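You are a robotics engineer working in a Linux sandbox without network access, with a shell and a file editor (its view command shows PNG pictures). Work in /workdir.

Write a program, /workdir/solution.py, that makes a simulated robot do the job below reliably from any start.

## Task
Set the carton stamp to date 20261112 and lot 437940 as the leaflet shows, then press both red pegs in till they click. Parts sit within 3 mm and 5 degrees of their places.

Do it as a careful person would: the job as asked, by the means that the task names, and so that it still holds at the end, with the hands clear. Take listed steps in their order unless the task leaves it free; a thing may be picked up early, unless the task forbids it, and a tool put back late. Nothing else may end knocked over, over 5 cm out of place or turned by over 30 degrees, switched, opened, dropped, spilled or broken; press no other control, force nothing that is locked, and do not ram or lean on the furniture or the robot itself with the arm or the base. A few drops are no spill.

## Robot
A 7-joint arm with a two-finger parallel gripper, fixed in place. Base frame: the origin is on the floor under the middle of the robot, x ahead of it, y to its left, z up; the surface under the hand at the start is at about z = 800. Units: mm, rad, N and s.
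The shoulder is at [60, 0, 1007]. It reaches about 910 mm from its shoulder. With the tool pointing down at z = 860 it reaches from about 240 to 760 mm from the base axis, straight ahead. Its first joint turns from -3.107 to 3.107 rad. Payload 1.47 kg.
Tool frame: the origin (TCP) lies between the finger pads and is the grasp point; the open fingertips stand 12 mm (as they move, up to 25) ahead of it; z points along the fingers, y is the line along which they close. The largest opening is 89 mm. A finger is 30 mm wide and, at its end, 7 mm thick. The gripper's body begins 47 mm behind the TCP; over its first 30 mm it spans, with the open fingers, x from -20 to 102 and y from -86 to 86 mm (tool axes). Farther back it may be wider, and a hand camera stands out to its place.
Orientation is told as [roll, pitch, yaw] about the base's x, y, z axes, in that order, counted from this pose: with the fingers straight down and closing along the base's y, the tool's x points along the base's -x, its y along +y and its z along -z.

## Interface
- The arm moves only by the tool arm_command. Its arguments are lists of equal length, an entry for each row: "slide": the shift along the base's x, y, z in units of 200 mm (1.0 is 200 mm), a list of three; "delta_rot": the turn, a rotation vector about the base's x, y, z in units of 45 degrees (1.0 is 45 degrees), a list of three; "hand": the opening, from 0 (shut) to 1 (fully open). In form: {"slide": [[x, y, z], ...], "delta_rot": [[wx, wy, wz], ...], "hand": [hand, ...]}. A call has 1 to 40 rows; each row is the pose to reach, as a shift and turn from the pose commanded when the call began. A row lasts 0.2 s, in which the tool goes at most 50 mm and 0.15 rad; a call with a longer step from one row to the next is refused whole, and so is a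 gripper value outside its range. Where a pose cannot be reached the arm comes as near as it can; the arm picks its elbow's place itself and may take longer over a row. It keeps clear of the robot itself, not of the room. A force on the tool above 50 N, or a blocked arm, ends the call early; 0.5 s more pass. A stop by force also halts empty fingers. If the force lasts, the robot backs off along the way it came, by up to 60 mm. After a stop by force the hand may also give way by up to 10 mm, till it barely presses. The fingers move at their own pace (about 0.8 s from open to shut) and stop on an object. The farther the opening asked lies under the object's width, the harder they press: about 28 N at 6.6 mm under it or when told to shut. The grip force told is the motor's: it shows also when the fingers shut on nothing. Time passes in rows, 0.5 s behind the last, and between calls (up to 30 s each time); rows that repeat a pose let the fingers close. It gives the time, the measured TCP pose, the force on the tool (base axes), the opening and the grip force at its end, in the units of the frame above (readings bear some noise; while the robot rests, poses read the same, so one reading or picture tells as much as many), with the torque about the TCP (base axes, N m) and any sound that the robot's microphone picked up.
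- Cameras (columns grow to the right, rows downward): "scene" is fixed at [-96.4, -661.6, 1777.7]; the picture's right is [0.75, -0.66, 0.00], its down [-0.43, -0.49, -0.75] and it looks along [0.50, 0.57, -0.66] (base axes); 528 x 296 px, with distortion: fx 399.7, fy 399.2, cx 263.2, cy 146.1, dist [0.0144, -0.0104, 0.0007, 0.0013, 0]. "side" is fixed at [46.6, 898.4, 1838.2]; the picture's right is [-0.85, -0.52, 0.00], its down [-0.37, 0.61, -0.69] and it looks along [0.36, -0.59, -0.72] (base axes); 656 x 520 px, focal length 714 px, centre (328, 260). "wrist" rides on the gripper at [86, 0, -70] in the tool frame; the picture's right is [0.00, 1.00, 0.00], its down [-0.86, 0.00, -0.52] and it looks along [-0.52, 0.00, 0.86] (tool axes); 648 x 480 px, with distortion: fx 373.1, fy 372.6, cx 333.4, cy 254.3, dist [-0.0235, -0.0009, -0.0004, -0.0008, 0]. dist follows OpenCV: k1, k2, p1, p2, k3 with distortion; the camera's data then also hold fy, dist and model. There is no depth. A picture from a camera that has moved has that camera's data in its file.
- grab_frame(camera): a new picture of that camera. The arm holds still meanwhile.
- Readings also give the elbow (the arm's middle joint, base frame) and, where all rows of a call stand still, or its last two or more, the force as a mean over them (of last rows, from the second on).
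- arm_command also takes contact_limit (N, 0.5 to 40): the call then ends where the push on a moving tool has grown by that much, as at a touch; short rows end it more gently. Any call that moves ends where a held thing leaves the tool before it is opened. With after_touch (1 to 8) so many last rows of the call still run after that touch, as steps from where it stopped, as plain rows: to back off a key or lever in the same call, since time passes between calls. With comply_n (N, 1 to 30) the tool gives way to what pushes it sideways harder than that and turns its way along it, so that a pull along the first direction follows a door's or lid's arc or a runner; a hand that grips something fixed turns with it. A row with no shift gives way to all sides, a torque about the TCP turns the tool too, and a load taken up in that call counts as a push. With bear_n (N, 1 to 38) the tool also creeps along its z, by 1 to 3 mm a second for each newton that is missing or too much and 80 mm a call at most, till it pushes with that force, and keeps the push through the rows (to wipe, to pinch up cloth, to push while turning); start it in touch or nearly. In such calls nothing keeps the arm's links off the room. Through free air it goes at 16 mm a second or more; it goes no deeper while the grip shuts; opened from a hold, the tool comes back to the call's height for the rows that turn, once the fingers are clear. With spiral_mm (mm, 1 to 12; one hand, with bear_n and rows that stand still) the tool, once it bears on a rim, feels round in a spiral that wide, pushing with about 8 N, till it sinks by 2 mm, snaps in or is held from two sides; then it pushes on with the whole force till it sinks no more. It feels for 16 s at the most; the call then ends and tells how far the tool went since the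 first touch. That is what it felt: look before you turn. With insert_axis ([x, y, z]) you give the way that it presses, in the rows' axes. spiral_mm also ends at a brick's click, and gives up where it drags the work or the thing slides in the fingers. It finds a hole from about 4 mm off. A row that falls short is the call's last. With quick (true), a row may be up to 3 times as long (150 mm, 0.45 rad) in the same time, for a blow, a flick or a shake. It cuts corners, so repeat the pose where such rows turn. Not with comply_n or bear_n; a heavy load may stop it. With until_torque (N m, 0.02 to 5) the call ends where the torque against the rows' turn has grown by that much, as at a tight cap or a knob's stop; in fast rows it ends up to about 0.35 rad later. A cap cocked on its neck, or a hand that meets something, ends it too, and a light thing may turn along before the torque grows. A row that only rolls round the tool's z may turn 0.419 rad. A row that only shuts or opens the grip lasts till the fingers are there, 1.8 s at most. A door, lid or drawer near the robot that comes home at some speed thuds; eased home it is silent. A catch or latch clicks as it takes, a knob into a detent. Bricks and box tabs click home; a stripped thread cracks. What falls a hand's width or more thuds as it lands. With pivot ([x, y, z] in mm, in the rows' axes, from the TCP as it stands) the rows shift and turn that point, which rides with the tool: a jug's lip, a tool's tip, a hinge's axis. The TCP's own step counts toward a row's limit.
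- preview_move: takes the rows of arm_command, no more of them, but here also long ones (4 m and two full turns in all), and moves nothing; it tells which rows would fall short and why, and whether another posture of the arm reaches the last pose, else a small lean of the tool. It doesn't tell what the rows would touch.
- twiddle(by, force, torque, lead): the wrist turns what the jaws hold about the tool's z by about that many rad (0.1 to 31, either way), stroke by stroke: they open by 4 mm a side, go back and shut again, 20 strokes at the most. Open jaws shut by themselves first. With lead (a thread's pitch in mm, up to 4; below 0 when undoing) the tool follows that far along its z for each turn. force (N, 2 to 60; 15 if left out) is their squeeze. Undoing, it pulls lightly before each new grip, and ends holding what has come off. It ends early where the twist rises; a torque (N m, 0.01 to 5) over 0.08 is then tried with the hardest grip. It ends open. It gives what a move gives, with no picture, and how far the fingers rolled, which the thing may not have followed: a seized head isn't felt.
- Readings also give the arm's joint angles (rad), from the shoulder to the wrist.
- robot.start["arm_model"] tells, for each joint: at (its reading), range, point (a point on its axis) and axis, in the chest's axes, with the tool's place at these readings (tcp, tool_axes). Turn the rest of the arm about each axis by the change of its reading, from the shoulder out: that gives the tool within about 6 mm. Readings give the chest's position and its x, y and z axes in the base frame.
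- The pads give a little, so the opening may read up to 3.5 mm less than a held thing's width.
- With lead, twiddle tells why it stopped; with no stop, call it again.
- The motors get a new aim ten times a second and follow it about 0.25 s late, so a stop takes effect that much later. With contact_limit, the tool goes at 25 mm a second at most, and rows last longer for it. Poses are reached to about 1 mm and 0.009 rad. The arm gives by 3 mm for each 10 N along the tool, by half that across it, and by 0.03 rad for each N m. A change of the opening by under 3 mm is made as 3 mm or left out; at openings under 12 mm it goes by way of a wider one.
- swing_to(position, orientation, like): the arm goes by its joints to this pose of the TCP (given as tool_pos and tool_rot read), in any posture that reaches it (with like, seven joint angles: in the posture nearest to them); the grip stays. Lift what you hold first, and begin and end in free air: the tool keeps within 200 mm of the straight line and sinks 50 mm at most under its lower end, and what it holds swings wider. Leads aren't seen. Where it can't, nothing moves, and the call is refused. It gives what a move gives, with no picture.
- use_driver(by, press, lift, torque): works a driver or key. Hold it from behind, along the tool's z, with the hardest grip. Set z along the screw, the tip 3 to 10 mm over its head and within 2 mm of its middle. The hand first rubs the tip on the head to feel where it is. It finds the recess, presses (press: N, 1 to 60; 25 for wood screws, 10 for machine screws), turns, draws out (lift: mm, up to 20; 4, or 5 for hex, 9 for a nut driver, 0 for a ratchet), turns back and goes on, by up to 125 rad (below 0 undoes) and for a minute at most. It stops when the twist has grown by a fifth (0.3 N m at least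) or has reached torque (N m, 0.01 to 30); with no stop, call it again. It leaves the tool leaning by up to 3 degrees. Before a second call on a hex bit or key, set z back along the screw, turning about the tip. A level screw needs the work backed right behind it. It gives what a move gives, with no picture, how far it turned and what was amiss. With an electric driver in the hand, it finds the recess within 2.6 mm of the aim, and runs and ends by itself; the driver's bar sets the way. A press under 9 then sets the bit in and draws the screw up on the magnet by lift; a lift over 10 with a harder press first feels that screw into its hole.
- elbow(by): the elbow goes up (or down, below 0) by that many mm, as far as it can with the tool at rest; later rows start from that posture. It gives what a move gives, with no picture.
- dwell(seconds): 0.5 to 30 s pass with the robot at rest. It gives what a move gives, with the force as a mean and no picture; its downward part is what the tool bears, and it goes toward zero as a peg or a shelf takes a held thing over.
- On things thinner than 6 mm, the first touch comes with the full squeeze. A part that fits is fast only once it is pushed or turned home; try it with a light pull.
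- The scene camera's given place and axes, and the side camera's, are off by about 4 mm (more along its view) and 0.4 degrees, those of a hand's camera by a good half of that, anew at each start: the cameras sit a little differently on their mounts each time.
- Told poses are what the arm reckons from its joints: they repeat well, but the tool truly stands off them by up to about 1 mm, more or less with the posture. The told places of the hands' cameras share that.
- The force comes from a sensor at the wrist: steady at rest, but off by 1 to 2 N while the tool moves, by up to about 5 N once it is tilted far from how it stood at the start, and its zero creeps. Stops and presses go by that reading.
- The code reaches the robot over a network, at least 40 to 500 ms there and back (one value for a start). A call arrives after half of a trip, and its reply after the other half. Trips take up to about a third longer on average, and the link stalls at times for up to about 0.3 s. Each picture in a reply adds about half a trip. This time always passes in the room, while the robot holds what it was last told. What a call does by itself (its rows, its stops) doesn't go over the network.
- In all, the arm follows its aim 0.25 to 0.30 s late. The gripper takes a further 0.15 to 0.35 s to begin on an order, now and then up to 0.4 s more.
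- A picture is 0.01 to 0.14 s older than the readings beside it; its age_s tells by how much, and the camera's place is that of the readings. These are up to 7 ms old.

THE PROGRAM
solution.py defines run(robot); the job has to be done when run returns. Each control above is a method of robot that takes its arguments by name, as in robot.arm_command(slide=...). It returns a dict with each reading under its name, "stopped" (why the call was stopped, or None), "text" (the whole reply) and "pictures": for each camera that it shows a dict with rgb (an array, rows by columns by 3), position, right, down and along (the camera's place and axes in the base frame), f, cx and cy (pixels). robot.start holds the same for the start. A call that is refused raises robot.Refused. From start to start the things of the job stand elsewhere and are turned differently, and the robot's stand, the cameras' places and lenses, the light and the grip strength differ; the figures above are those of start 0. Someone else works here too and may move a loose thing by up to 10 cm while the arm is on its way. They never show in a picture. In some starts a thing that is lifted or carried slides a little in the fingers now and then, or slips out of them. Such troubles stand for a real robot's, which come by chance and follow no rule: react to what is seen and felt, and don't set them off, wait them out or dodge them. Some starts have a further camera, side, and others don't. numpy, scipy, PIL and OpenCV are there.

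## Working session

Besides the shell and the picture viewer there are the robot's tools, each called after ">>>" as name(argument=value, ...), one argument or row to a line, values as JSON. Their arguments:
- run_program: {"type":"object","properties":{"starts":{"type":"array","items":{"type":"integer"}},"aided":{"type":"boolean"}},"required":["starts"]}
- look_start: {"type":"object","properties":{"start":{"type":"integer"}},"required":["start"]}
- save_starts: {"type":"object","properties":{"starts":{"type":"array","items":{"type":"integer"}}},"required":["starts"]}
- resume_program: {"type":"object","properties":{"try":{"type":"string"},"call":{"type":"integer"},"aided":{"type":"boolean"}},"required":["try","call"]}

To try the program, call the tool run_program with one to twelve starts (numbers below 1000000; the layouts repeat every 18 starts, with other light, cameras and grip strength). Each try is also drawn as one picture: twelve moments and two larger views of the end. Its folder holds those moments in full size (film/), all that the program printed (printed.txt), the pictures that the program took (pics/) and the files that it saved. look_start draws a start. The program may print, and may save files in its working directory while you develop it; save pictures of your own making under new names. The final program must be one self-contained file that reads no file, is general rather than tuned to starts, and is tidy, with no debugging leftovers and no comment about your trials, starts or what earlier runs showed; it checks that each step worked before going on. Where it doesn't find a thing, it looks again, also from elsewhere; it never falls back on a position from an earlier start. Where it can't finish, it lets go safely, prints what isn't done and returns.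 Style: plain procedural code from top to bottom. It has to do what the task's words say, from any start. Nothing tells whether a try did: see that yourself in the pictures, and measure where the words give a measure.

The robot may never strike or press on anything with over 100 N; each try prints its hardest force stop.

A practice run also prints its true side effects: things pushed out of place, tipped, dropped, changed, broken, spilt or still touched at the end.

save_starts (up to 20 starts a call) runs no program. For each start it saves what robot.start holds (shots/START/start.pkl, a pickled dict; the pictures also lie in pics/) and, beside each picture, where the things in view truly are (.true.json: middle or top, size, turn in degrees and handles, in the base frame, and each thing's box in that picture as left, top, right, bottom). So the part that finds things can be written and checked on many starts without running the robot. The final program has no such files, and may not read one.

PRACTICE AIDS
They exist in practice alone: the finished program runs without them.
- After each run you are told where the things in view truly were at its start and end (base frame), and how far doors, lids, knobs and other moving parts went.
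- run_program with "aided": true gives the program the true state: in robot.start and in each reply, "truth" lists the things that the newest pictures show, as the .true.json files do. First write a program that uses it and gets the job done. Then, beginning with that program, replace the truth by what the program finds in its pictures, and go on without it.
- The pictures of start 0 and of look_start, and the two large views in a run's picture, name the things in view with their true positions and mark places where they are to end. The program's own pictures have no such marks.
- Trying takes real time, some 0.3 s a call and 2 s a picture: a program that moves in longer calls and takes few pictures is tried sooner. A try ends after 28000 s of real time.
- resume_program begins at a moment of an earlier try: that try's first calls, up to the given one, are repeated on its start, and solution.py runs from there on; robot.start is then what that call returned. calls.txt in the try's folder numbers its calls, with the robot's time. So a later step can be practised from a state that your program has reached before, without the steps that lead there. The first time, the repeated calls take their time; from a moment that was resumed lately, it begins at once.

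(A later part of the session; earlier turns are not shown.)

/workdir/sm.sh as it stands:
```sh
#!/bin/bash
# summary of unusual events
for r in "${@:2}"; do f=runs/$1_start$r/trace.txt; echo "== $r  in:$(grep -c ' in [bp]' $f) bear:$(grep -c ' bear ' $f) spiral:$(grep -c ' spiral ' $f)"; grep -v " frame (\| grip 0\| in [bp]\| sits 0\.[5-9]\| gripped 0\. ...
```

```bash
cd /workdir && tail -22 runs/021_start191/trace.txt | cut -c1-160 | sed 's/  */ /g'; sed -i 's/| spiral \\| bear \\|/| spiral \\| wiggle \\| bear \\|/; s/identify peg None 0.0 .0/identify peg None .0/; s/ spiral:/ wiggle:$(grep -c " wiggle " $f) spiral:/' sm.sh; N=22 ./sm.sh 021 190 192 193 194 195 196 197 200 204
```

```text
160s L28 in block [ 0. 0.2 17.2] [ 0.5 0.1 -0.6] [1.2, -2.1, 1.8] lean 0 28.0 []
163s L29 sits 0.83 [ 0.3 -0. 0. ] 0.7
165s L30 take 1 0.83 True [ 0. -0.3 0. ] [493. 332. 814.] lean 1 open 41
172s L31 gripped 0.71 [0. 0. 0.] [-0.1 0.3 0. ] [0.4 0.1 0.1] [-0.2 -0.3 0.3] 28.0
177s L32 grip 0.61 0.71 0.0 [-0. -0. -0.]
177s L32 frame (30.5, 4) 0.77 [-0.2 0.3 0.6]
183s L32 in block [ 0.4 0.7 17.8] [ 0.9 0.1 -0.8] [1.8, -2.2, 1.2] lean 0 28.0 []
186s L33 sits 0.8 [0. 0.3 0.6] 0.9
189s L34 take 1 0.84 True [1.3 0.4 0. ] [738. 94. 816.] lean 2 open 41
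196s L35 gripped 0.73 [0. 0. 0.] [ 0.9 0.4 -0. ] [ 0.7 -0.7 -0.2] [-0.5 -0.1 -0.1] 28.0
203s L35 SHORT stopped in row 20: the held thing left the tool; the commanded pose is now the measured one [50.5 28. 0.8] [-0.6, -0.4, 0.5] [0.346, 0.665, -0.
203s L35 LOST 1 [695. 66. 893.] stopped in row 20: the held thing left the tool; the commanded pose is now the measured one
215s L38 new block [711. 99. 814.] 351
215s L38 gone block None [ 904. -404. 814.] [0.]
222s L39 take 1 0.57 True [0.7 1.1 0. ] [740. 378. 815.] lean 41 open 41
227s L40 gripped 0.32 [0. 0. 0.] [-1.3 0.1 1.1] [ 0.6 -0.7 0.2] [-0.1 0. -0. ] 28.0
240s L41 grip 0.64 0.32 1.9 [ 0. -0. -0.]
240s L41 SLID 0.82 [3.1 0.5 4.4] [-0. 22.3 0. ]
240s L41 frame (30.5, 5) 0.59 [-0.6 1.7 -0.5]
240s L41 no room in
240s L41 no insertion
245s L41 SHORT stopped in row 14: the force on the tool changed by as much as was asked; the commanded pose now lies on the row's line, as far along as the tool
== 190  in:16 bear:9 wiggle:28 spiral:4
58s L14 gone block 2 [ 552. -145. 814.] [0.]
58s L14 changed
99s L21 sits 0.39 [0.4 0.5 0.1] 0.7
109s L24 frame lost 0.4
184s L37 SLID 0.75 [ 1.3 -0.2 1.4] [-0. 1. 0.1]
272s L49 SLID 0.69 [-1.6 0.1 0.5] [-0.3 -2.5 0. ]
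662s L106 gripped 0.22 [-0. 0. 0.1] [-0.1 0.1 -0. ] [-0.3 -0.2 -0.7] [ 0.2 -0. 0.3] 16.1
699s L112 gone block 8 [ 621. -260. 819.] [0.33]
699s L112 gone block 8 [ 621. -210. 820.] [0.33]
721s L115 SLID 0.7 [ 0.4 -0. 0.7] [ -0. -27. -0.1]
737s L116 take peg 0.28 True [-0.3 -0.2 0. ] [530. 230. 810.] lean 60 open 41
795s L126 SLID 0.43 [-4.6 -0.2 3.4] [ 0. 28.6 -0.2]
== 192  in:16 bear:4 wiggle:2 spiral:0
70s L14 dragged [-43. -1.3 -0. ] [-38. -1.5 0.2] [9.8, 0.6, -0.2]
287s L50 examine block None [640. 400. 814.]
299s L54 identify block 2 [0.89 0.88 0.46 0.45 0.12 0.11] 16 [642.2 401.4 809.9] [ 1. 0.01 -0.01]
626s L107 SLID 0.67 [ 0.3 0.1 -0.4] [ 0. 3.5 -0. ]
731s L121 SLID 0.66 [-1.2 0.1 0.2] [ 0.1 2.1 -0.2]
763s L123 SHORT None [-5.8 0.3 -1.9] [-13.4, 0.3, 1.1] [0.175, 0.89, -0.031, 1.061, 0.031, 1.208, 1.796]
763s L123 dragged [30.7 2. -0. ] [24.9 2.3 -1.9] [-13.4, 0.3, 1.1]
766s L123 SHORT None [ 5.1 -0.5 2.4] [0.9, -0.1, -0.5] [0.173, 0.857, -0.033, 0.967, 0.028, 1.314, 1.772
770s L125 frame lost 0.33
770s L125 frame lost 0.38
== 193  in:16 bear:4 wiggle:0 spiral:0
270s L44 SEARCH block 2
301s L54 take 2 0.38 True [-1. 0.8 0. ] [443. 431. 817.] lean 4 open 41
301s L54 examine block 2 [443. 431. 817.]
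314s L58 identify block 2 [0.78 0.78 0.51 0.47 0.45 0.44] 16 [441.6 434.4 817.4] [0.01 0.37 0.93]
== 194  in:16 bear:5 wiggle:5 spiral:1
205s L37 examine block None [577. 137. 814.]
217s L41 identify block None [0.62 0.6 0.59 0.59 0.59 0.46] 96 [575. 139.6 809.1] [-1. -0.02 -0.02]
275s L47 examine block None [471. 291. 815.]
322s L55 examine block None [634. 141. 814.]
334s L59 identify block None [0.71 0.7 0.4 0.38 0.29 0.2 ] 16 [635.2 140.1 809.9] [-1. 0.02 0.01]
387s L65 examine block None [470. 200. 815.]
602s L104 identify peg None [ 0.71 0.71 0.26 0.26 0.01 -0.02] 16 [411. -22.1 809.2] [-1. 0. -0.
== 195  in:16 bear:12 wiggle:17 spiral:0
195s L35 LOST 1 [671. 256. 893.] 
238s L42 examine block None [725. 337. 814.]
252s L46 identify block None [0.54 0.51 0.51 0.43 0.42 0.42] 96 [722.1 328.8 813.1] [-0.98 -0.02 -0.21]
252s L46 BLOCKED None [722. 329. 813.]
294s L51 LOST None [674. 334. 888.] 
307s L54 examine block None [683. 272. 814.]
319s L58 identify block None [0.58 0.58 0.57 0.38 0.38 0.37] 96 [682.5 279.1 816.7] [-1. 0. -0.04]
350s L61 examine block None [440. 110. 815.]
358s L65 identify block 1 [0.64 0.64 0.63 0.63 0.63 0.63] 96 [440.5 109.6 815.7] [ 0. -0.02 1. ]
434s L76 SLID 0.86 [-0.6 0.1 3.5] [0.1 1.7 0.2]
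560s L93 frame lost 0.33
573s L97 take 0 0.8 False [-0.1 -0.2 0. ] [509. 270. 817.] lean 1 open 41
573s L97 examine block 0 [509. 270. 817.]
613s L108 sits 0.48 [ 0.4 0.3 -0.4] 0.8
751s L128 gripped 0.27 [0. 0. 0.] [-0.1 1. -0. ] [-0.3 0.2 0.5] [-0.2 0.1 -0.1] 28.0
773s L130 take peg 0.28 True [-1.5 -1.7 0. ] [469. 319. 810.] lean 60 open 41
781s L134 identify peg None [0.46 0.44 0.42 0.42 0.33 0.25] 96 [468. 318.9 808.1] [-1. 0.01 -0.02]
811s L138 take peg 0.22 True [-2.3 -0.6 0. ] [468. 319. 810.] lean 60 open 41
820s L142 identify peg None [0.46 0.45 0.44 0.3 0.29 0.27] 96 [466.4 320.5 810.3] [-1. 0. -0.02]
== 196  in:16 bear:3 wiggle:9 spiral:1
351s L60 SLID 0.76 [-0.1 -0.1 -0.4] [-0.1 1.4 -0.1]
== 197  in:16 bear:10 wiggle:15 spiral:1
279s L38 changed
297s L42 take 1 1.0 True [0.3 0.3 0. ] [286. 816. 815.] lean 40 open 32
450s L58 SLID 0.8 [-1. -0. 5.3] [0.1 1. 0.1]
674s L78 SLID 0.74 [-0.3 0. 4.5] [0.1 0. 0. ]
843s L99 LOST None [145. 474. 881.] 
== 200  in:17 bear:8 wiggle:20 spiral:2
86s L16 SLID 0.71 [-0.6 -0. 4.1] [ 0.1 -1.3 0. ]
142s L22 bad width 0.0
309s L42 LOST 1 [440. 179. 895.] 
358s L49 examine block None [406. 245. 814.]
372s L53 identify block 1 [0.84 0.84 0.5 0.49 0.49 0.48] 16 [403.9 247.2 815.2] [-0.01 -1. -0.02]
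415s L58 gripped 0.23 [0. 0. 0.] [ 0. 0.1 -0. ] [0.7 0.1 0.2] [ 0. -0.4 0.2] 20.0
614s L83 examine block 4 [663. 60. 816.]
654s L90 frame lost 0.35
690s L95 examine block None [393. -63. 814.]
897s L127 SLID 0.69 [-1.7 -0.1 0.9] [ 0.2 -0.1 -0. ]
956s L133 SLID 0.61 [-3.2 0.1 3.7] [-0.1 4.9 0.9]
996s L134 SLID 0.51 [ 5.3 -0.6 -3.6] [ 0.1 9.8 -0.7]
996s L134 frame lost 0.38
1018s L138 SLID 0.38 [-0.5 -0.1 -0.2] [ 0.1 -0.7 -0.9]
1025s L139 SLID 0.39 [-0.4 -0.2 3.7] [ 0.4 -0.1 -2.1]
1047s L143 gone peg None [ 410. -133. 814.] [0. 0. 0. 0.]
1079s L149 gripped 0.26 [-0. -0. -0.1] [-0.8 -0.4 -0. ] [0.2 0.5 0.1] [0.1 0.2 0.1] 16.0
== 204  in:16 bear:4 wiggle:4 spiral:0
248s L42 bad width 0.0
291s L50 take 4 0.86 False [-0.4 -0.5 0. ] [613. 450. 815.] lean 11 open 41
291s L50 examine block 4 [613. 450. 815.]
```

```bash
cd /workdir && ls && wc -l src/p1.py src/p2.py src/p3.py src/dbg.py && cat src/p3.py
```

```text
build.py
dv.py
lib0.py
pg.sh
pics
pm.py
rp.py
runs
shots
sm.sh
solution.py
src
src_013
start0
sub.py
tools_mont.py
tr.sh
view
  749 src/p1.py
  358 src/p2.py
  583 src/p3.py
   36 src/dbg.py
 1726 total


# ---------------------------------------------------------------- looking round

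def views_of(target, distance, count):
    return [look() for tool in viewpoints(target, distance, count) if travel(tool)]


def overview(bearing, offset):
    """Pictures of a sector of the table, taken from high up along a near and a far arc."""
    spin = np.pi / 2 * np.sign(world.reply['joint angles'][6] or 1)
    near = [(420 + offset, 0.12, turn) for turn in (-0.66, -0.22, 0.22, 0.66)]
    far = [(600 + offset, 0.3, turn) for turn in (0.76, 0.38, 0, -0.38, -0.76)]
    views = []
    for reach, tilt, turn in near + far:
        eye = (pose(world.shoulder * (1, 1, 0), (0, 0, bearing + turn)) @ pose((reach, 0, TABLE + 370), (0, -tilt, 0))
               @ pose(turn=(0, 0, spin - np.pi / 2)) @ pose(turn=(np.pi, 0, 0)))
        tool = eye @ np.linalg.inv(world.mount)
        if inverse(tool)[1][0] and travel(tool):
            views.append(look())
    return views


def bearing_of(where):
    return np.arctan2(where[1, 3] - world.shoulder[1], where[0, 3] - world.shoulder[0])


def survey():
    """Finds the frame, the furniture and the parts, and learns how the wrist camera sits."""
    fixed = [make_view(picture) for name, picture in world.robot.start['pictures'].items() if name != 'wrist']
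    guess = find_frame(fixed)
    set_opening(14)
    for bearing in ([bearing_of(guess)] if guess is not None else []) + [0.2, 1.2, -0.8]:
        views = overview(bearing, 0)
        found = find_frame(views)
        if found is not None:
            break
    else:
        raise Stuck('the stamp frame was not found')
    if abs(bearing_of(found) - bearing) > 0.25:
        views = overview(bearing_of(found), 0)
    world.frame = new_thing('frame', found)
    balance_colours(views)
    refine(world.frame, views, (5, 5, 0, 0, 0, 0.03), (9, 7, 5, 4, 3, 2), with_camera=True)
    find_leaflet(views)
    find_furniture(views)
    views += views_of(middle(world.frame), 235, 4)
    calibrate(views)
    notice(views)
    find_furniture(views)
    feet = [middle(part) for part in world.parts if part.known] + list(place(world.frame.pose, corners(SHAPES['frame'][0])))
    world.worktop = cv2.convexHull(np.float32(feet)[:, :2].copy())
    log('parts', ' '.join(f"{p.digit or p.kind}{'' if p.sure else '?'}" for p in world.parts))  #D


def move_seated_parts():
    for part in world.parts:
        if part.pocket:
            part.pose = world.frame.pose @ part.seat


def track_frame(view, spread=(2, 2, 0, 0, 0, 0.02)):
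    """Follows the frame in a view; False if it isn't where it was, True also if little of it shows."""
    before = world.frame.pose
    if len(find_edges(view, world.frame, 2)[0]) < 110:
        return True
    share = refine(world.frame, [view], spread, (8, 5, 3, 2, 1.5))
    world.frame_share = share  #D
    if share < 0.42:
        log('frame lost', round(share, 2))  #D
        world.frame.pose = before
        return False
    move_seated_parts()
    return True


def find_frame_again():
    for attempt in range(3):
        views = overview(bearing_of(world.frame.pose), 0) if attempt else views_of(middle(world.frame), 330, 3)
        found = find_frame(views)
        if found is not None:
            world.frame.pose = found
            move_seated_parts()
            if refine(world.frame, views, (5, 5, 0, 0, 0, 0.03), (9, 7, 5, 4, 3, 2, 1.5)) > 0.42:
                move_seated_parts()
                notice(views)
                return
    raise Stuck('the stamp frame was not found again')


def observe(views):
    """Takes in new views; False if the frame had to be looked for, which moves the arm."""
    if all([track_frame(view) for view in views]):
        notice(views)
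        return True
    find_frame_again()
    return False


def examine(part):
    """Looks at a part from several sides to learn how it lies; drops it from the list if it is none."""
    point = middle(part)
    log('examine', part.kind, part.digit, point.round())  #D
    part.sure = part.examined = False
    views = views_of(point, 200, 4)
    observe(views)
    for other in sorted(loose_parts(), key=lambda other: length(middle(other) - point)):
        spot = middle(other)
        if not other.sure and length(spot - point) < 35 and not identify(other, views):
            log('not identified', other.kind, spot.round())  #D
            forget(other)
            world.bare.append(spot)


def look_around(point):
    """Looks for a part that has left its place."""
    world.bare = []
    set_opening(14)
    observe(views_of(point * (1, 1, 0) + (0, 0, TABLE + 15), 310, 3))


def find_part(kind, digit):
    """A loose part that is, or may turn out to be, the one wanted; looks for it where none is known."""
    def distance(part):
        return length(middle(part) - middle(world.frame))

    searches = [(0, 0), (0.2, -40), (-0.2, 30), (1.0, 0), (-1.0, 0)]
    for _ in range(40):
        loose = sorted([part for part in loose_parts() if part.kind == kind],
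                       key=lambda part: (part.failures, not part.sure, lean(part.pose) > 0.5, distance(part)))
        wanted = [part for part in loose if part.known and part.digit == digit]
        unread = [part for part in loose if part.known and part.digit is None]
        vague = [part for part in loose if not part.known]
        part = (wanted or unread or vague or [None])[0]
        if part and part.sure:
            return part
        if part:
            examine(part)
        elif searches:
            log('SEARCH', kind, digit)  #D
            turn, offset = searches.pop(0)
            world.bare = []
            set_opening(14)
            observe(overview(bearing_of(world.frame.pose) + turn, offset))
        else:
            break
    raise Stuck(f'no {kind} {digit or ""} was found')


# ---------------------------------------------------------------- handling parts

def still_holding():
    """Whether the part is in the fingers; if it has fallen, looks where it went."""
    if world.reply['grip_width'] > 8:
        return True
    log('LOST', world.held.digit, world.tool[:3, 3].round(), world.reply['stopped'])  #D
    point = middle(world.held)
    forget(world.held)
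    world.held = None
    follow([withdrawn(world.tool, max(world.tool[2, 3] + 20, TABLE + 120))])
    look_around(point)
    return False


def take(thing, grasp):
    """Checks a thing from above, goes down round it and grips it; False if that didn't work."""
    if world.opening < 30:
        set_opening(36)
    if not travel(raised(thing.pose @ grasp.pose, HOVER)):
        return False
    view, point = look(), middle(thing)
    if not observe([view]):
        return False
    if all(thing is not other for other in things()):
        log('changed')  #D
        look_around(point)
        return False
    if thing is not world.frame:
        before = thing.pose  #D
        share = refine(thing, [view], (2, 2, 0, 0, 0, 0.08), (6, 4, 3, 2, 1.5))
        log('take', thing.digit or thing.kind, round(share, 2), thing.sure, (thing.pose[:3, 3] - before[:3, 3]).round(1), middle(thing).round(), 'lean', round(np.degrees(lean(thing.pose @ grasp.pose @ DOWN))), 'open', round(grasp.opening))  #D
        if share < 0.4 or not thing.sure:
            examine(thing)
            return False
    tool = thing.pose @ grasp.pose
    if clearance(tool, hand_points(grasp.width, grasp.opening - grasp.width), height_map(thing, -1.5)) < -1:
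        log('no room')  #D
        return False
    world.opening = grasp.opening
    above = raised(tool, 30)
    follow([raised(tool, world.tool[2, 3] - tool[2, 3]), above], 20)
    settle(above)
    if follow([tool], 5, contact_limit=7):
        set_opening(0)
        if -3.5 < world.reply['grip_width'] - grasp.width < 2:
            return True
        log('bad width', world.reply['grip_width'])  #D
        set_opening(grasp.opening)
    follow([withdrawn(world.tool, world.tool[2, 3] + HOVER)], 15)
    if thing is not world.frame:
        doubt(thing, point)
    look_around(point)
    return False


def twist():
    """How far the part in the fingers may be turned about its own axis: the fingers don't square a knob."""
    return 0.03 * (world.reply['grip_width'] < KNOB + 1.5)


def pick_up(part, grasp):
    if not take(part, grasp):
        return False
    view = look()
    planned = part.pose @ grasp.pose
    off = np.linalg.inv(world.tool) @ planned
    world.grip = pose(off[:3, 3] * (1, 0, 1), turn_between(np.eye(4), off) * (0, 1, 0)) @ np.linalg.inv(grasp.pose)
    part.pose, part.sightings = world.tool @ world.grip, []
    before = part.pose  #D
    share = refine(part, [view], (1, 1, 0, 0, 0, twist()), (5, 3, 2, 1.5))
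    log('gripped', round(share, 2), np.degrees(turn_between(before, part.pose)).round(1), (np.linalg.inv(world.tool) @ part.pose - np.linalg.inv(world.tool) @ before)[:3, 3].round(1), off[:3, 3].round(1), np.degrees(turn_between(np.eye(4), off)).round(1), world.reply['grip_width'])  #D
    keep('A', part=part.pose, nominal=before, kind=part.kind, digit=part.digit, tool=world.tool)  #D
    world.held, world.grip, world.grip_share = part, np.linalg.inv(world.tool) @ part.pose, share
    follow([raised(world.tool, 12), raised(world.tool, HOVER)], 15)
    return still_holding()


def measure_grip(view):
    """Fits how the part sits in the fingers where it has slid or turned; False if no fit is good."""
    part, fits = world.held, []
    before = part.pose
    keep('B', part=part.pose, kind=part.kind, digit=part.digit, tool=world.tool)  #D
    share = refine(part, [view], (1, 0.5, 0, 0, 0, twist()), (5, 3, 2, 1.5), world.tool)
    moved = length(part.pose[:3, 3] - before[:3, 3])
    log('grip', round(share, 2), round(world.grip_share, 2), round(moved, 1), np.degrees(turn_between(before, part.pose)).round(1))  #D
    if moved < 0.9 and share > 0.7 * world.grip_share:
        world.grip = np.linalg.inv(world.tool) @ part.pose
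        return True
    part.pose = before
    pivot = pose(middle(part)) @ pose(-world.tool[:3, 3]) @ world.tool
    relative = np.linalg.inv(pivot) @ part.pose
    for across, along, angle in product((0, -4, 4), (0, 4, -4), (0, -0.2, 0.2, -0.45, 0.45)):
        part.pose = pivot @ pose((across, 0, along), (0, angle, 0)) @ relative
        fits.append((refine(part, [view], (1.5, 0.7, 1, 0.015, 0.06, 0.015 + twist()), (8, 5, 3, 2, 1.5), world.tool), part.pose))
    best, part.pose = max(fits, key=lambda fit: fit[0])
    change = np.linalg.inv(pivot) @ part.pose @ np.linalg.inv(relative)  #D
    log('SLID', round(best, 2), change[:3, 3].round(1), np.degrees(turn_between(np.eye(4), change)).round(1))  #D
    if best > 0.4 and (moved > 0.9 or best > share + 0.25):
        world.grip, world.grip_share = np.linalg.inv(world.tool) @ part.pose, best
    part.pose = world.tool @ world.grip
    return best > 0.4


def let_go():
    world.held = None
    set_opening(world.reply['grip_width'] + RELEASE)
    follow([raised(world.tool, 15), withdrawn(world.tool, world.tool[2, 3] + HOVER)], 15)


def present_grasp():
    return [Record(pose=np.linalg.inv(world.grip), width=world.reply['grip_width'], cost=0)]


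def set_down(part, target=None):
    """Puts the held part on the bare table, upright if it can."""
    for attempt in range(4):
        if target is None:
            plan = choose(part, present_grasp(), *resting_places(part))
            if not plan:
                break
            target = plan.target
        arrived = travel(raised(target @ np.linalg.inv(world.grip), HOVER))
        if not still_holding():
            return
        view = look()
        measured = measure_grip(view)
        notice([view])
        tool = target @ np.linalg.inv(world.grip)
        heights = height_map(part, -1.5)
        free = clearance(target, surface_points(part.boxes[1], 5), heights) > -4
        if arrived and free and clearance(tool, hand_points(world.reply['grip_width'], RELEASE), heights) > -1.5:
            follow([raised(tool, HOVER - 5), raised(tool, 25)], 15)
            follow([raised(tool, -2 if measured else -12)], 4, contact_limit=4)
            log('down', (world.tool[:3, 3] - tool[:3, 3]).round(1), world.reply['force'], 'lean', round(np.degrees(lean(tool @ DOWN))), round(np.degrees(lean(target))))  #D
            if not still_holding():
                return
            let_go()
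            part.pose = raised(part.pose, target[2, 3] - part.pose[2, 3])
            part.sure = part.examined = measured and (part.kind == 'peg' or bool(part.digit) or lean(target) > 0.5)
            return
        target = None
    raise Stuck('no free place was found to put a part down')


def sits_in(part, pocket, views):
    """Whether the views show the part square and fully down in its pocket."""
    expected = part.pose
    share = refine(part, views, (1, 1, 1.5, 0.03, 0.03, 0.05), (6, 4, 3, 2, 1.5))
    offset = place(np.linalg.inv(pocket_pose(pocket)), [middle(part)])[0] - (0, 0, 15)
    turned = length(turn_between(expected, part.pose))
    log('sits', round(share, 2), offset.round(1), round(np.degrees(turned), 1))  #D
    return share > 0.4 and length(offset[:2]) < 2.2 and abs(offset[2]) < 2.5 and turned < 0.08


def check_again(part, pocket):
    views = views_of(middle(part), 210, 3)
    observe(views)
    move_seated_parts()
    return sits_in(part, pocket, views)


def press_home(tool, rest):
    """Pushes the held peg down harder and harder, giving way sideways, till it clicks."""
    for _ in range(26):
        push = world.reply['force'] - rest
        if world.clicked or push[2] > HARDEST_PUSH or world.tool[2, 3] < tool[2, 3] - 6 or world.reply['grip_width'] < 8:
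            break
        shift_aim(np.r_[0.2 * push[:2], -np.clip((HARDEST_PUSH - push[2]) / 6, 1.8, 3)])
        log('press', (world.tool[:3, 3] - tool[:3, 3]).round(1), np.degrees(turn_between(tool, world.tool)).round(1), world.reply['force'], world.reply['torque'], extra_text())  #D
        if world.reply['stopped']:
            break


def bear_down(angle, rows, **options):
    """Bears on the held part while turning it about its foot."""
    turns = np.outer(np.arange(1, rows + 1) / rows, (0, 0, angle / (np.pi / 4)))
    if angle:
        options['pivot'] = (world.held.pose - world.tool)[:3, 3].tolist()
    note(world.robot.arm_command(slide=[[0, 0, 0]] * rows, delta_rot=turns.tolist(), hand=[0] * rows,
                                 bear_n=12, insert_axis=[0, 0, -1], **options))


def lower_into(tool, kind, search):
    """Lowers the held part to where the tool seats it, feeling for the pocket; True if it went in."""
    def gap():
        return world.tool[2, 3] - tool[2, 3]

    above = raised(tool, RIM - SEAT + 5)
    follow([raised(tool, gap()), above], 15)
    settle(above)
    rest, world.clicked = np.array(world.reply['force']), False
    local = lambda: (world.frame.pose[:3, :3].T @ (world.tool[:3, 3] - tool[:3, 3])).round(1)  #D
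    at = local()  #D
    follow([raised(tool, -1.5)], 2.5, contact_limit=6)
    log('in', kind, at, local(), world.reply['force'], 'lean', round(np.degrees(lean(tool @ DOWN))), world.reply['grip_width'], extra_text())  #D
    if gap() > 2:
        bear_down(0, 6)
        log('bear', local(), world.reply['force'])  #D
    for angle in (0.03, -0.06, 0.075, -0.09, 0.045):
        if gap() > ON_RIM[kind]:
            bear_down(angle, 4)
            log('wiggle', local(), world.reply['force'])  #D
    if gap() > ON_RIM[kind]:
        bear_down(0, 2, spiral_mm=search)
        log('spiral', local(), world.reply['force'], extra_text())  #D
    entered = gap() < ON_RIM[kind]
    if entered and kind == 'peg':
        press_home(tool, rest)
    ease_off(rest)
    return world.clicked if kind == 'peg' else entered


def insert(part, pocket):
    """Sets the held part into its pocket, a peg till it clicks; where that fails, it is put on the table."""
    for attempt in range(5):
        targets = pocket_targets(part, pocket)
        plan = choose(part, present_grasp(), raised(targets, 3), [0] * len(targets))
        if not plan:
            log('no insertion')  #D
            break
        seat = np.linalg.inv(world.frame.pose) @ raised(plan.target, -3)
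        arrived = travel(raised(world.frame.pose @ seat @ np.linalg.inv(world.grip), HOVER - SEAT))
        if not still_holding():
            return False
        view = look()
        if not measure_grip(view):
            break
        before = world.frame.pose
        if not track_frame(view, (2, 2, 1, 0.003, 0.003, 0.02)):
            find_frame_again()
            if not world.held or not still_holding():
                return False
            continue
        log('frame', pocket, round(world.frame_share, 2), (world.frame.pose[:3, 3] - before[:3, 3]).round(1))  #D
        tool = world.frame.pose @ seat @ np.linalg.inv(world.grip)
        world.frame.pose = levelled(world.frame.pose)
        hand = hand_points(plan.grasp.width, RELEASE)
        if not arrived or clearance(raised(tool, 3), hand, height_map(part, -1.5)) < -1.5:
            log('no room in')  #D
            continue
        entered = lower_into(tool, part.kind, 2 + attempt)
        if not world.clicked and not still_holding():
            return False
        if entered:
            let_go()
            part.pocket, part.seat = pocket, seat
            view = look()
            found = observe([view])
            move_seated_parts()
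            if part.kind == 'peg': sits_in(part, pocket, [view])  #D
            if part.kind == 'peg' or not found or sits_in(part, pocket, [view]) or check_again(part, pocket):
                move_seated_parts()
                return True
            doubt(part, middle(part))
            return False
        follow([raised(world.tool, 15), raised(tool, HOVER - SEAT)], 10)
    if still_holding():
        set_down(part)
    return False


def levelled(where):
    return pose(where[:3, 3] * (1, 1, 0) + (0, 0, TABLE), (0, 0, np.arctan2(where[1, 0], where[0, 0])))


def pockets_in_reach(shift, pockets, heights):
    """Whether the hand could serve the pockets, clear of tall things, if the frame were shifted."""
    grasps = pose((0, 0, 22), [(0, angle, 0) for angle in np.radians(np.arange(-30, 31, 10))]) @ DOWN @ pose((0, 0, -25))
    grasps = np.vstack([grasps, pose(turn=(0, 0, np.pi)) @ grasps])
    tools = pose(shift) @ np.array([pocket_pose(pocket) for pocket in pockets])[:, None] @ grasps
    easy = within_reach(tools, -3)[1].reshape(len(pockets), -1)
    body = hand_points(28, RELEASE)
    body = body[body[:, 2] < -20]
    return all(any(clearance(tool, body, heights) > 0.3 for tool in options[reached])
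               for options, reached in zip(tools, easy))


def slide_frame(shift):
    """Slides the frame over the table by its LOT block."""
    grasps = usable_grasps(world.frame)
    if grasps:
        reached = within_reach(pose(shift) @ world.frame.pose @ np.array([grasp.pose for grasp in grasps]))[1]
        grasps = [grasp for grasp, easy in zip(grasps, reached) if easy] or grasps
    if grasps and take(world.frame, min(grasps, key=lambda grasp: grasp.cost)):
        start = world.tool
        follow([pose(shift) @ start], 3, contact_limit=30)
        log('dragged', shift.round(1), (world.tool[:3, 3] - start[:3, 3]).round(1), world.reply['force'])  #D
        before = world.frame.pose
        world.frame.pose = levelled(pose(world.tool[:3, 3] - start[:3, 3]) @ before)
        move_seated_parts()
        let_go()
        observe(views_of(middle(world.frame), 260, 2))
        world.frame_shift = world.frame_shift + world.frame.pose[:3, 3] - before[:3, 3]


def draw_frame_near(pockets):
    """Where some pockets are out of reach, slides the frame closer, as little as will do."""
    for attempt in range(4):
        heights = height_map(world.frame)
        if pockets_in_reach((0, 0, 0), pockets, heights):
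            return
        inward = pose(turn=(0, 0, bearing_of(world.frame.pose)))
        shifts = [(inward @ pose(turn=(0, 0, angle)))[:3, 0] * -far for far in range(10, 130, 5)
                  for angle in (0, 0.5, -0.5, 1.2, -1.2)]
        shifts = [shift * (1 + 8 / length(shift)) for shift in shifts if pockets_in_reach(shift, pockets, heights)][:12]
        rim = np.array(along_rectangle(-126, 126, -63, 63, 3, 4))[:, :3]
        heights[heights == heights[tuple(to_cells(middle(world.frame))[::-1])]] = TABLE
        free = [shift for shift in shifts if clearance(pose(shift) @ world.frame.pose, rim, heights) > 0]
        if shifts:
            slide_frame((free or shifts)[0])
    raise Stuck('the frame is out of reach')


def over_frame(part, margin):
    return (abs(place(np.linalg.inv(world.frame.pose), [middle(part)])[0, :2]) < (122 + margin, 59 + margin)).all()


def clear_away(part):
    """Moves a part to a free place and rights it as far as one grasp can; False if it can't be taken."""
    plan = choose(part, usable_grasps(part), *resting_places(part))
    if plan and pick_up(part, plan.grasp):
        set_down(part, plan.target)
    return bool(plan)


def fill(pocket, kind, digit, open_pockets):
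    """Gets the right part into one pocket, by way of the table where it lies badly."""
    for attempt in range(18):
        draw_frame_near(open_pockets)
        unclear = [part for part in loose_parts() if over_frame(part, 15) and not part.sure]
        if unclear:
            examine(unclear[0])
            continue
        fallen = [part for part in loose_parts() if over_frame(part, 0)]
        part = fallen[0] if fallen else find_part(kind, digit)
        part.failures += 0.1
        plan = None
        if (part.kind, part.digit) == (kind, digit) and lean(part.pose) < 0.7:
            targets = pocket_targets(part, pocket)
            grasps = [grasp for grasp in usable_grasps(part) if grasp.inserts]
            plan = choose(part, grasps, targets, [0] * len(targets), 0.15)
        if plan:
            if pick_up(part, plan.grasp) and insert(part, pocket):
                return part
        elif not clear_away(part):
            log('BLOCKED', part.digit, middle(part).round())  #D
            part.failures += 1
            near = sorted([other for other in loose_parts() if other is not part and (other.digit or '?') not in SPARES
                           and length(middle(other) - middle(part)) < 120],
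                          key=lambda other: length(middle(other) - middle(part)))
            if not near or not near[0].sure:
                examine((near or [part])[0])
            elif not any(clear_away(other) for other in near if other.sure):
                examine(part)
    raise Stuck(f'the {kind} {digit or ""} could not be set in')


def unseated(parts):
    """Those of the parts that fresh pictures of the frame don't show in their pockets."""
    views = views_of(middle(world.frame), 250, 3)
    if not observe(views):
        views = views_of(middle(world.frame), 250, 3)
    wrong = []
    for part in parts:
        digit, turned, _ = face_reading(part, views) if part.digit else (None, False, 0)
        if turned or digit not in (None, part.digit) or not sits_in(part, part.pocket, views):
            wrong.append(part)
        move_seated_parts()
    return wrong


def retire():
    """Leaves nothing in the fingers and takes the hand up and away from the work."""
    if world.held:
        part = world.held
        try:
            set_down(part)
        except Stuck:
            follow([raised(world.tool, TABLE - middle(part)[2])], 3, contact_limit=4)
    if world.opening == 0 and world.reply['grip_width'] > 8:
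        let_go()
    follow([withdrawn(world.tool, TABLE + 200)])


def begin(robot):
    vars(world).update(robot=robot, frame=None, leaflet=None, furniture=[], parts=[], bare=[], held=None, opening=89, clicked=False,
                       edges={}, hands={}, grasps={}, frame_shift=np.zeros(3), camera_error=np.eye(4), cream=np.array([0, 0.07]),
                       templates=digit_templates(), random=np.random.default_rng(0))
    world.looks = 0  #D
    note(robot.start)
    read_arm_model(robot.start)
    world.mount = np.linalg.inv(world.tool) @ make_view(robot.start['pictures']['wrist']).pose


def run(robot):
    robot = recorded(robot)  #D
    begin(robot)
    digits = {(DATE_ROW, index): digit for index, digit in enumerate(DATE)}
    digits.update({(LOT_ROW, index + 2): digit for index, digit in enumerate(LOT)})
    if PEGS_ONLY: digits = {}  #D
    locks = [(DATE_ROW, 8), (LOT_ROW, 8)]
    done = {}
    try:
        survey()
        for check in range(3):
            for pocket, digit in digits.items():
                if pocket not in done:
                    done[pocket] = fill(pocket, 'block', digit, [key for key in [*digits, *locks] if key not in done])
            wrong = unseated(list(done.values()))
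            if not wrong:
                break
            for part in wrong:
                log('UNSEATED', part.pocket)  #D
                del done[part.pocket]
                doubt(part, middle(part))
        else:
            raise Stuck('some blocks do not stay in their pockets')
        for pocket in locks:
            done[pocket] = fill(pocket, 'peg', None, [key for key in locks if key not in done])
        for attempt in range(3):
            if length(world.frame_shift) > 20:
                slide_frame(-0.85 * world.frame_shift)
        for part in unseated(list(done.values())):
            del done[part.pocket]
    except (Stuck, robot.Refused) as problem:
        print('Stopped:', problem)
    retire()
    missing = [f"{'date' if row == DATE_ROW else 'lot'} {index + 1}" for row, index in [*digits, *locks]
               if (row, index) not in done]
    if missing:
        print('Not done, by row and pocket:', ', '.join(missing))
    else:
        print(f'The stamp is set to date {DATE} and lot {LOT}, and both pegs have clicked.')
```

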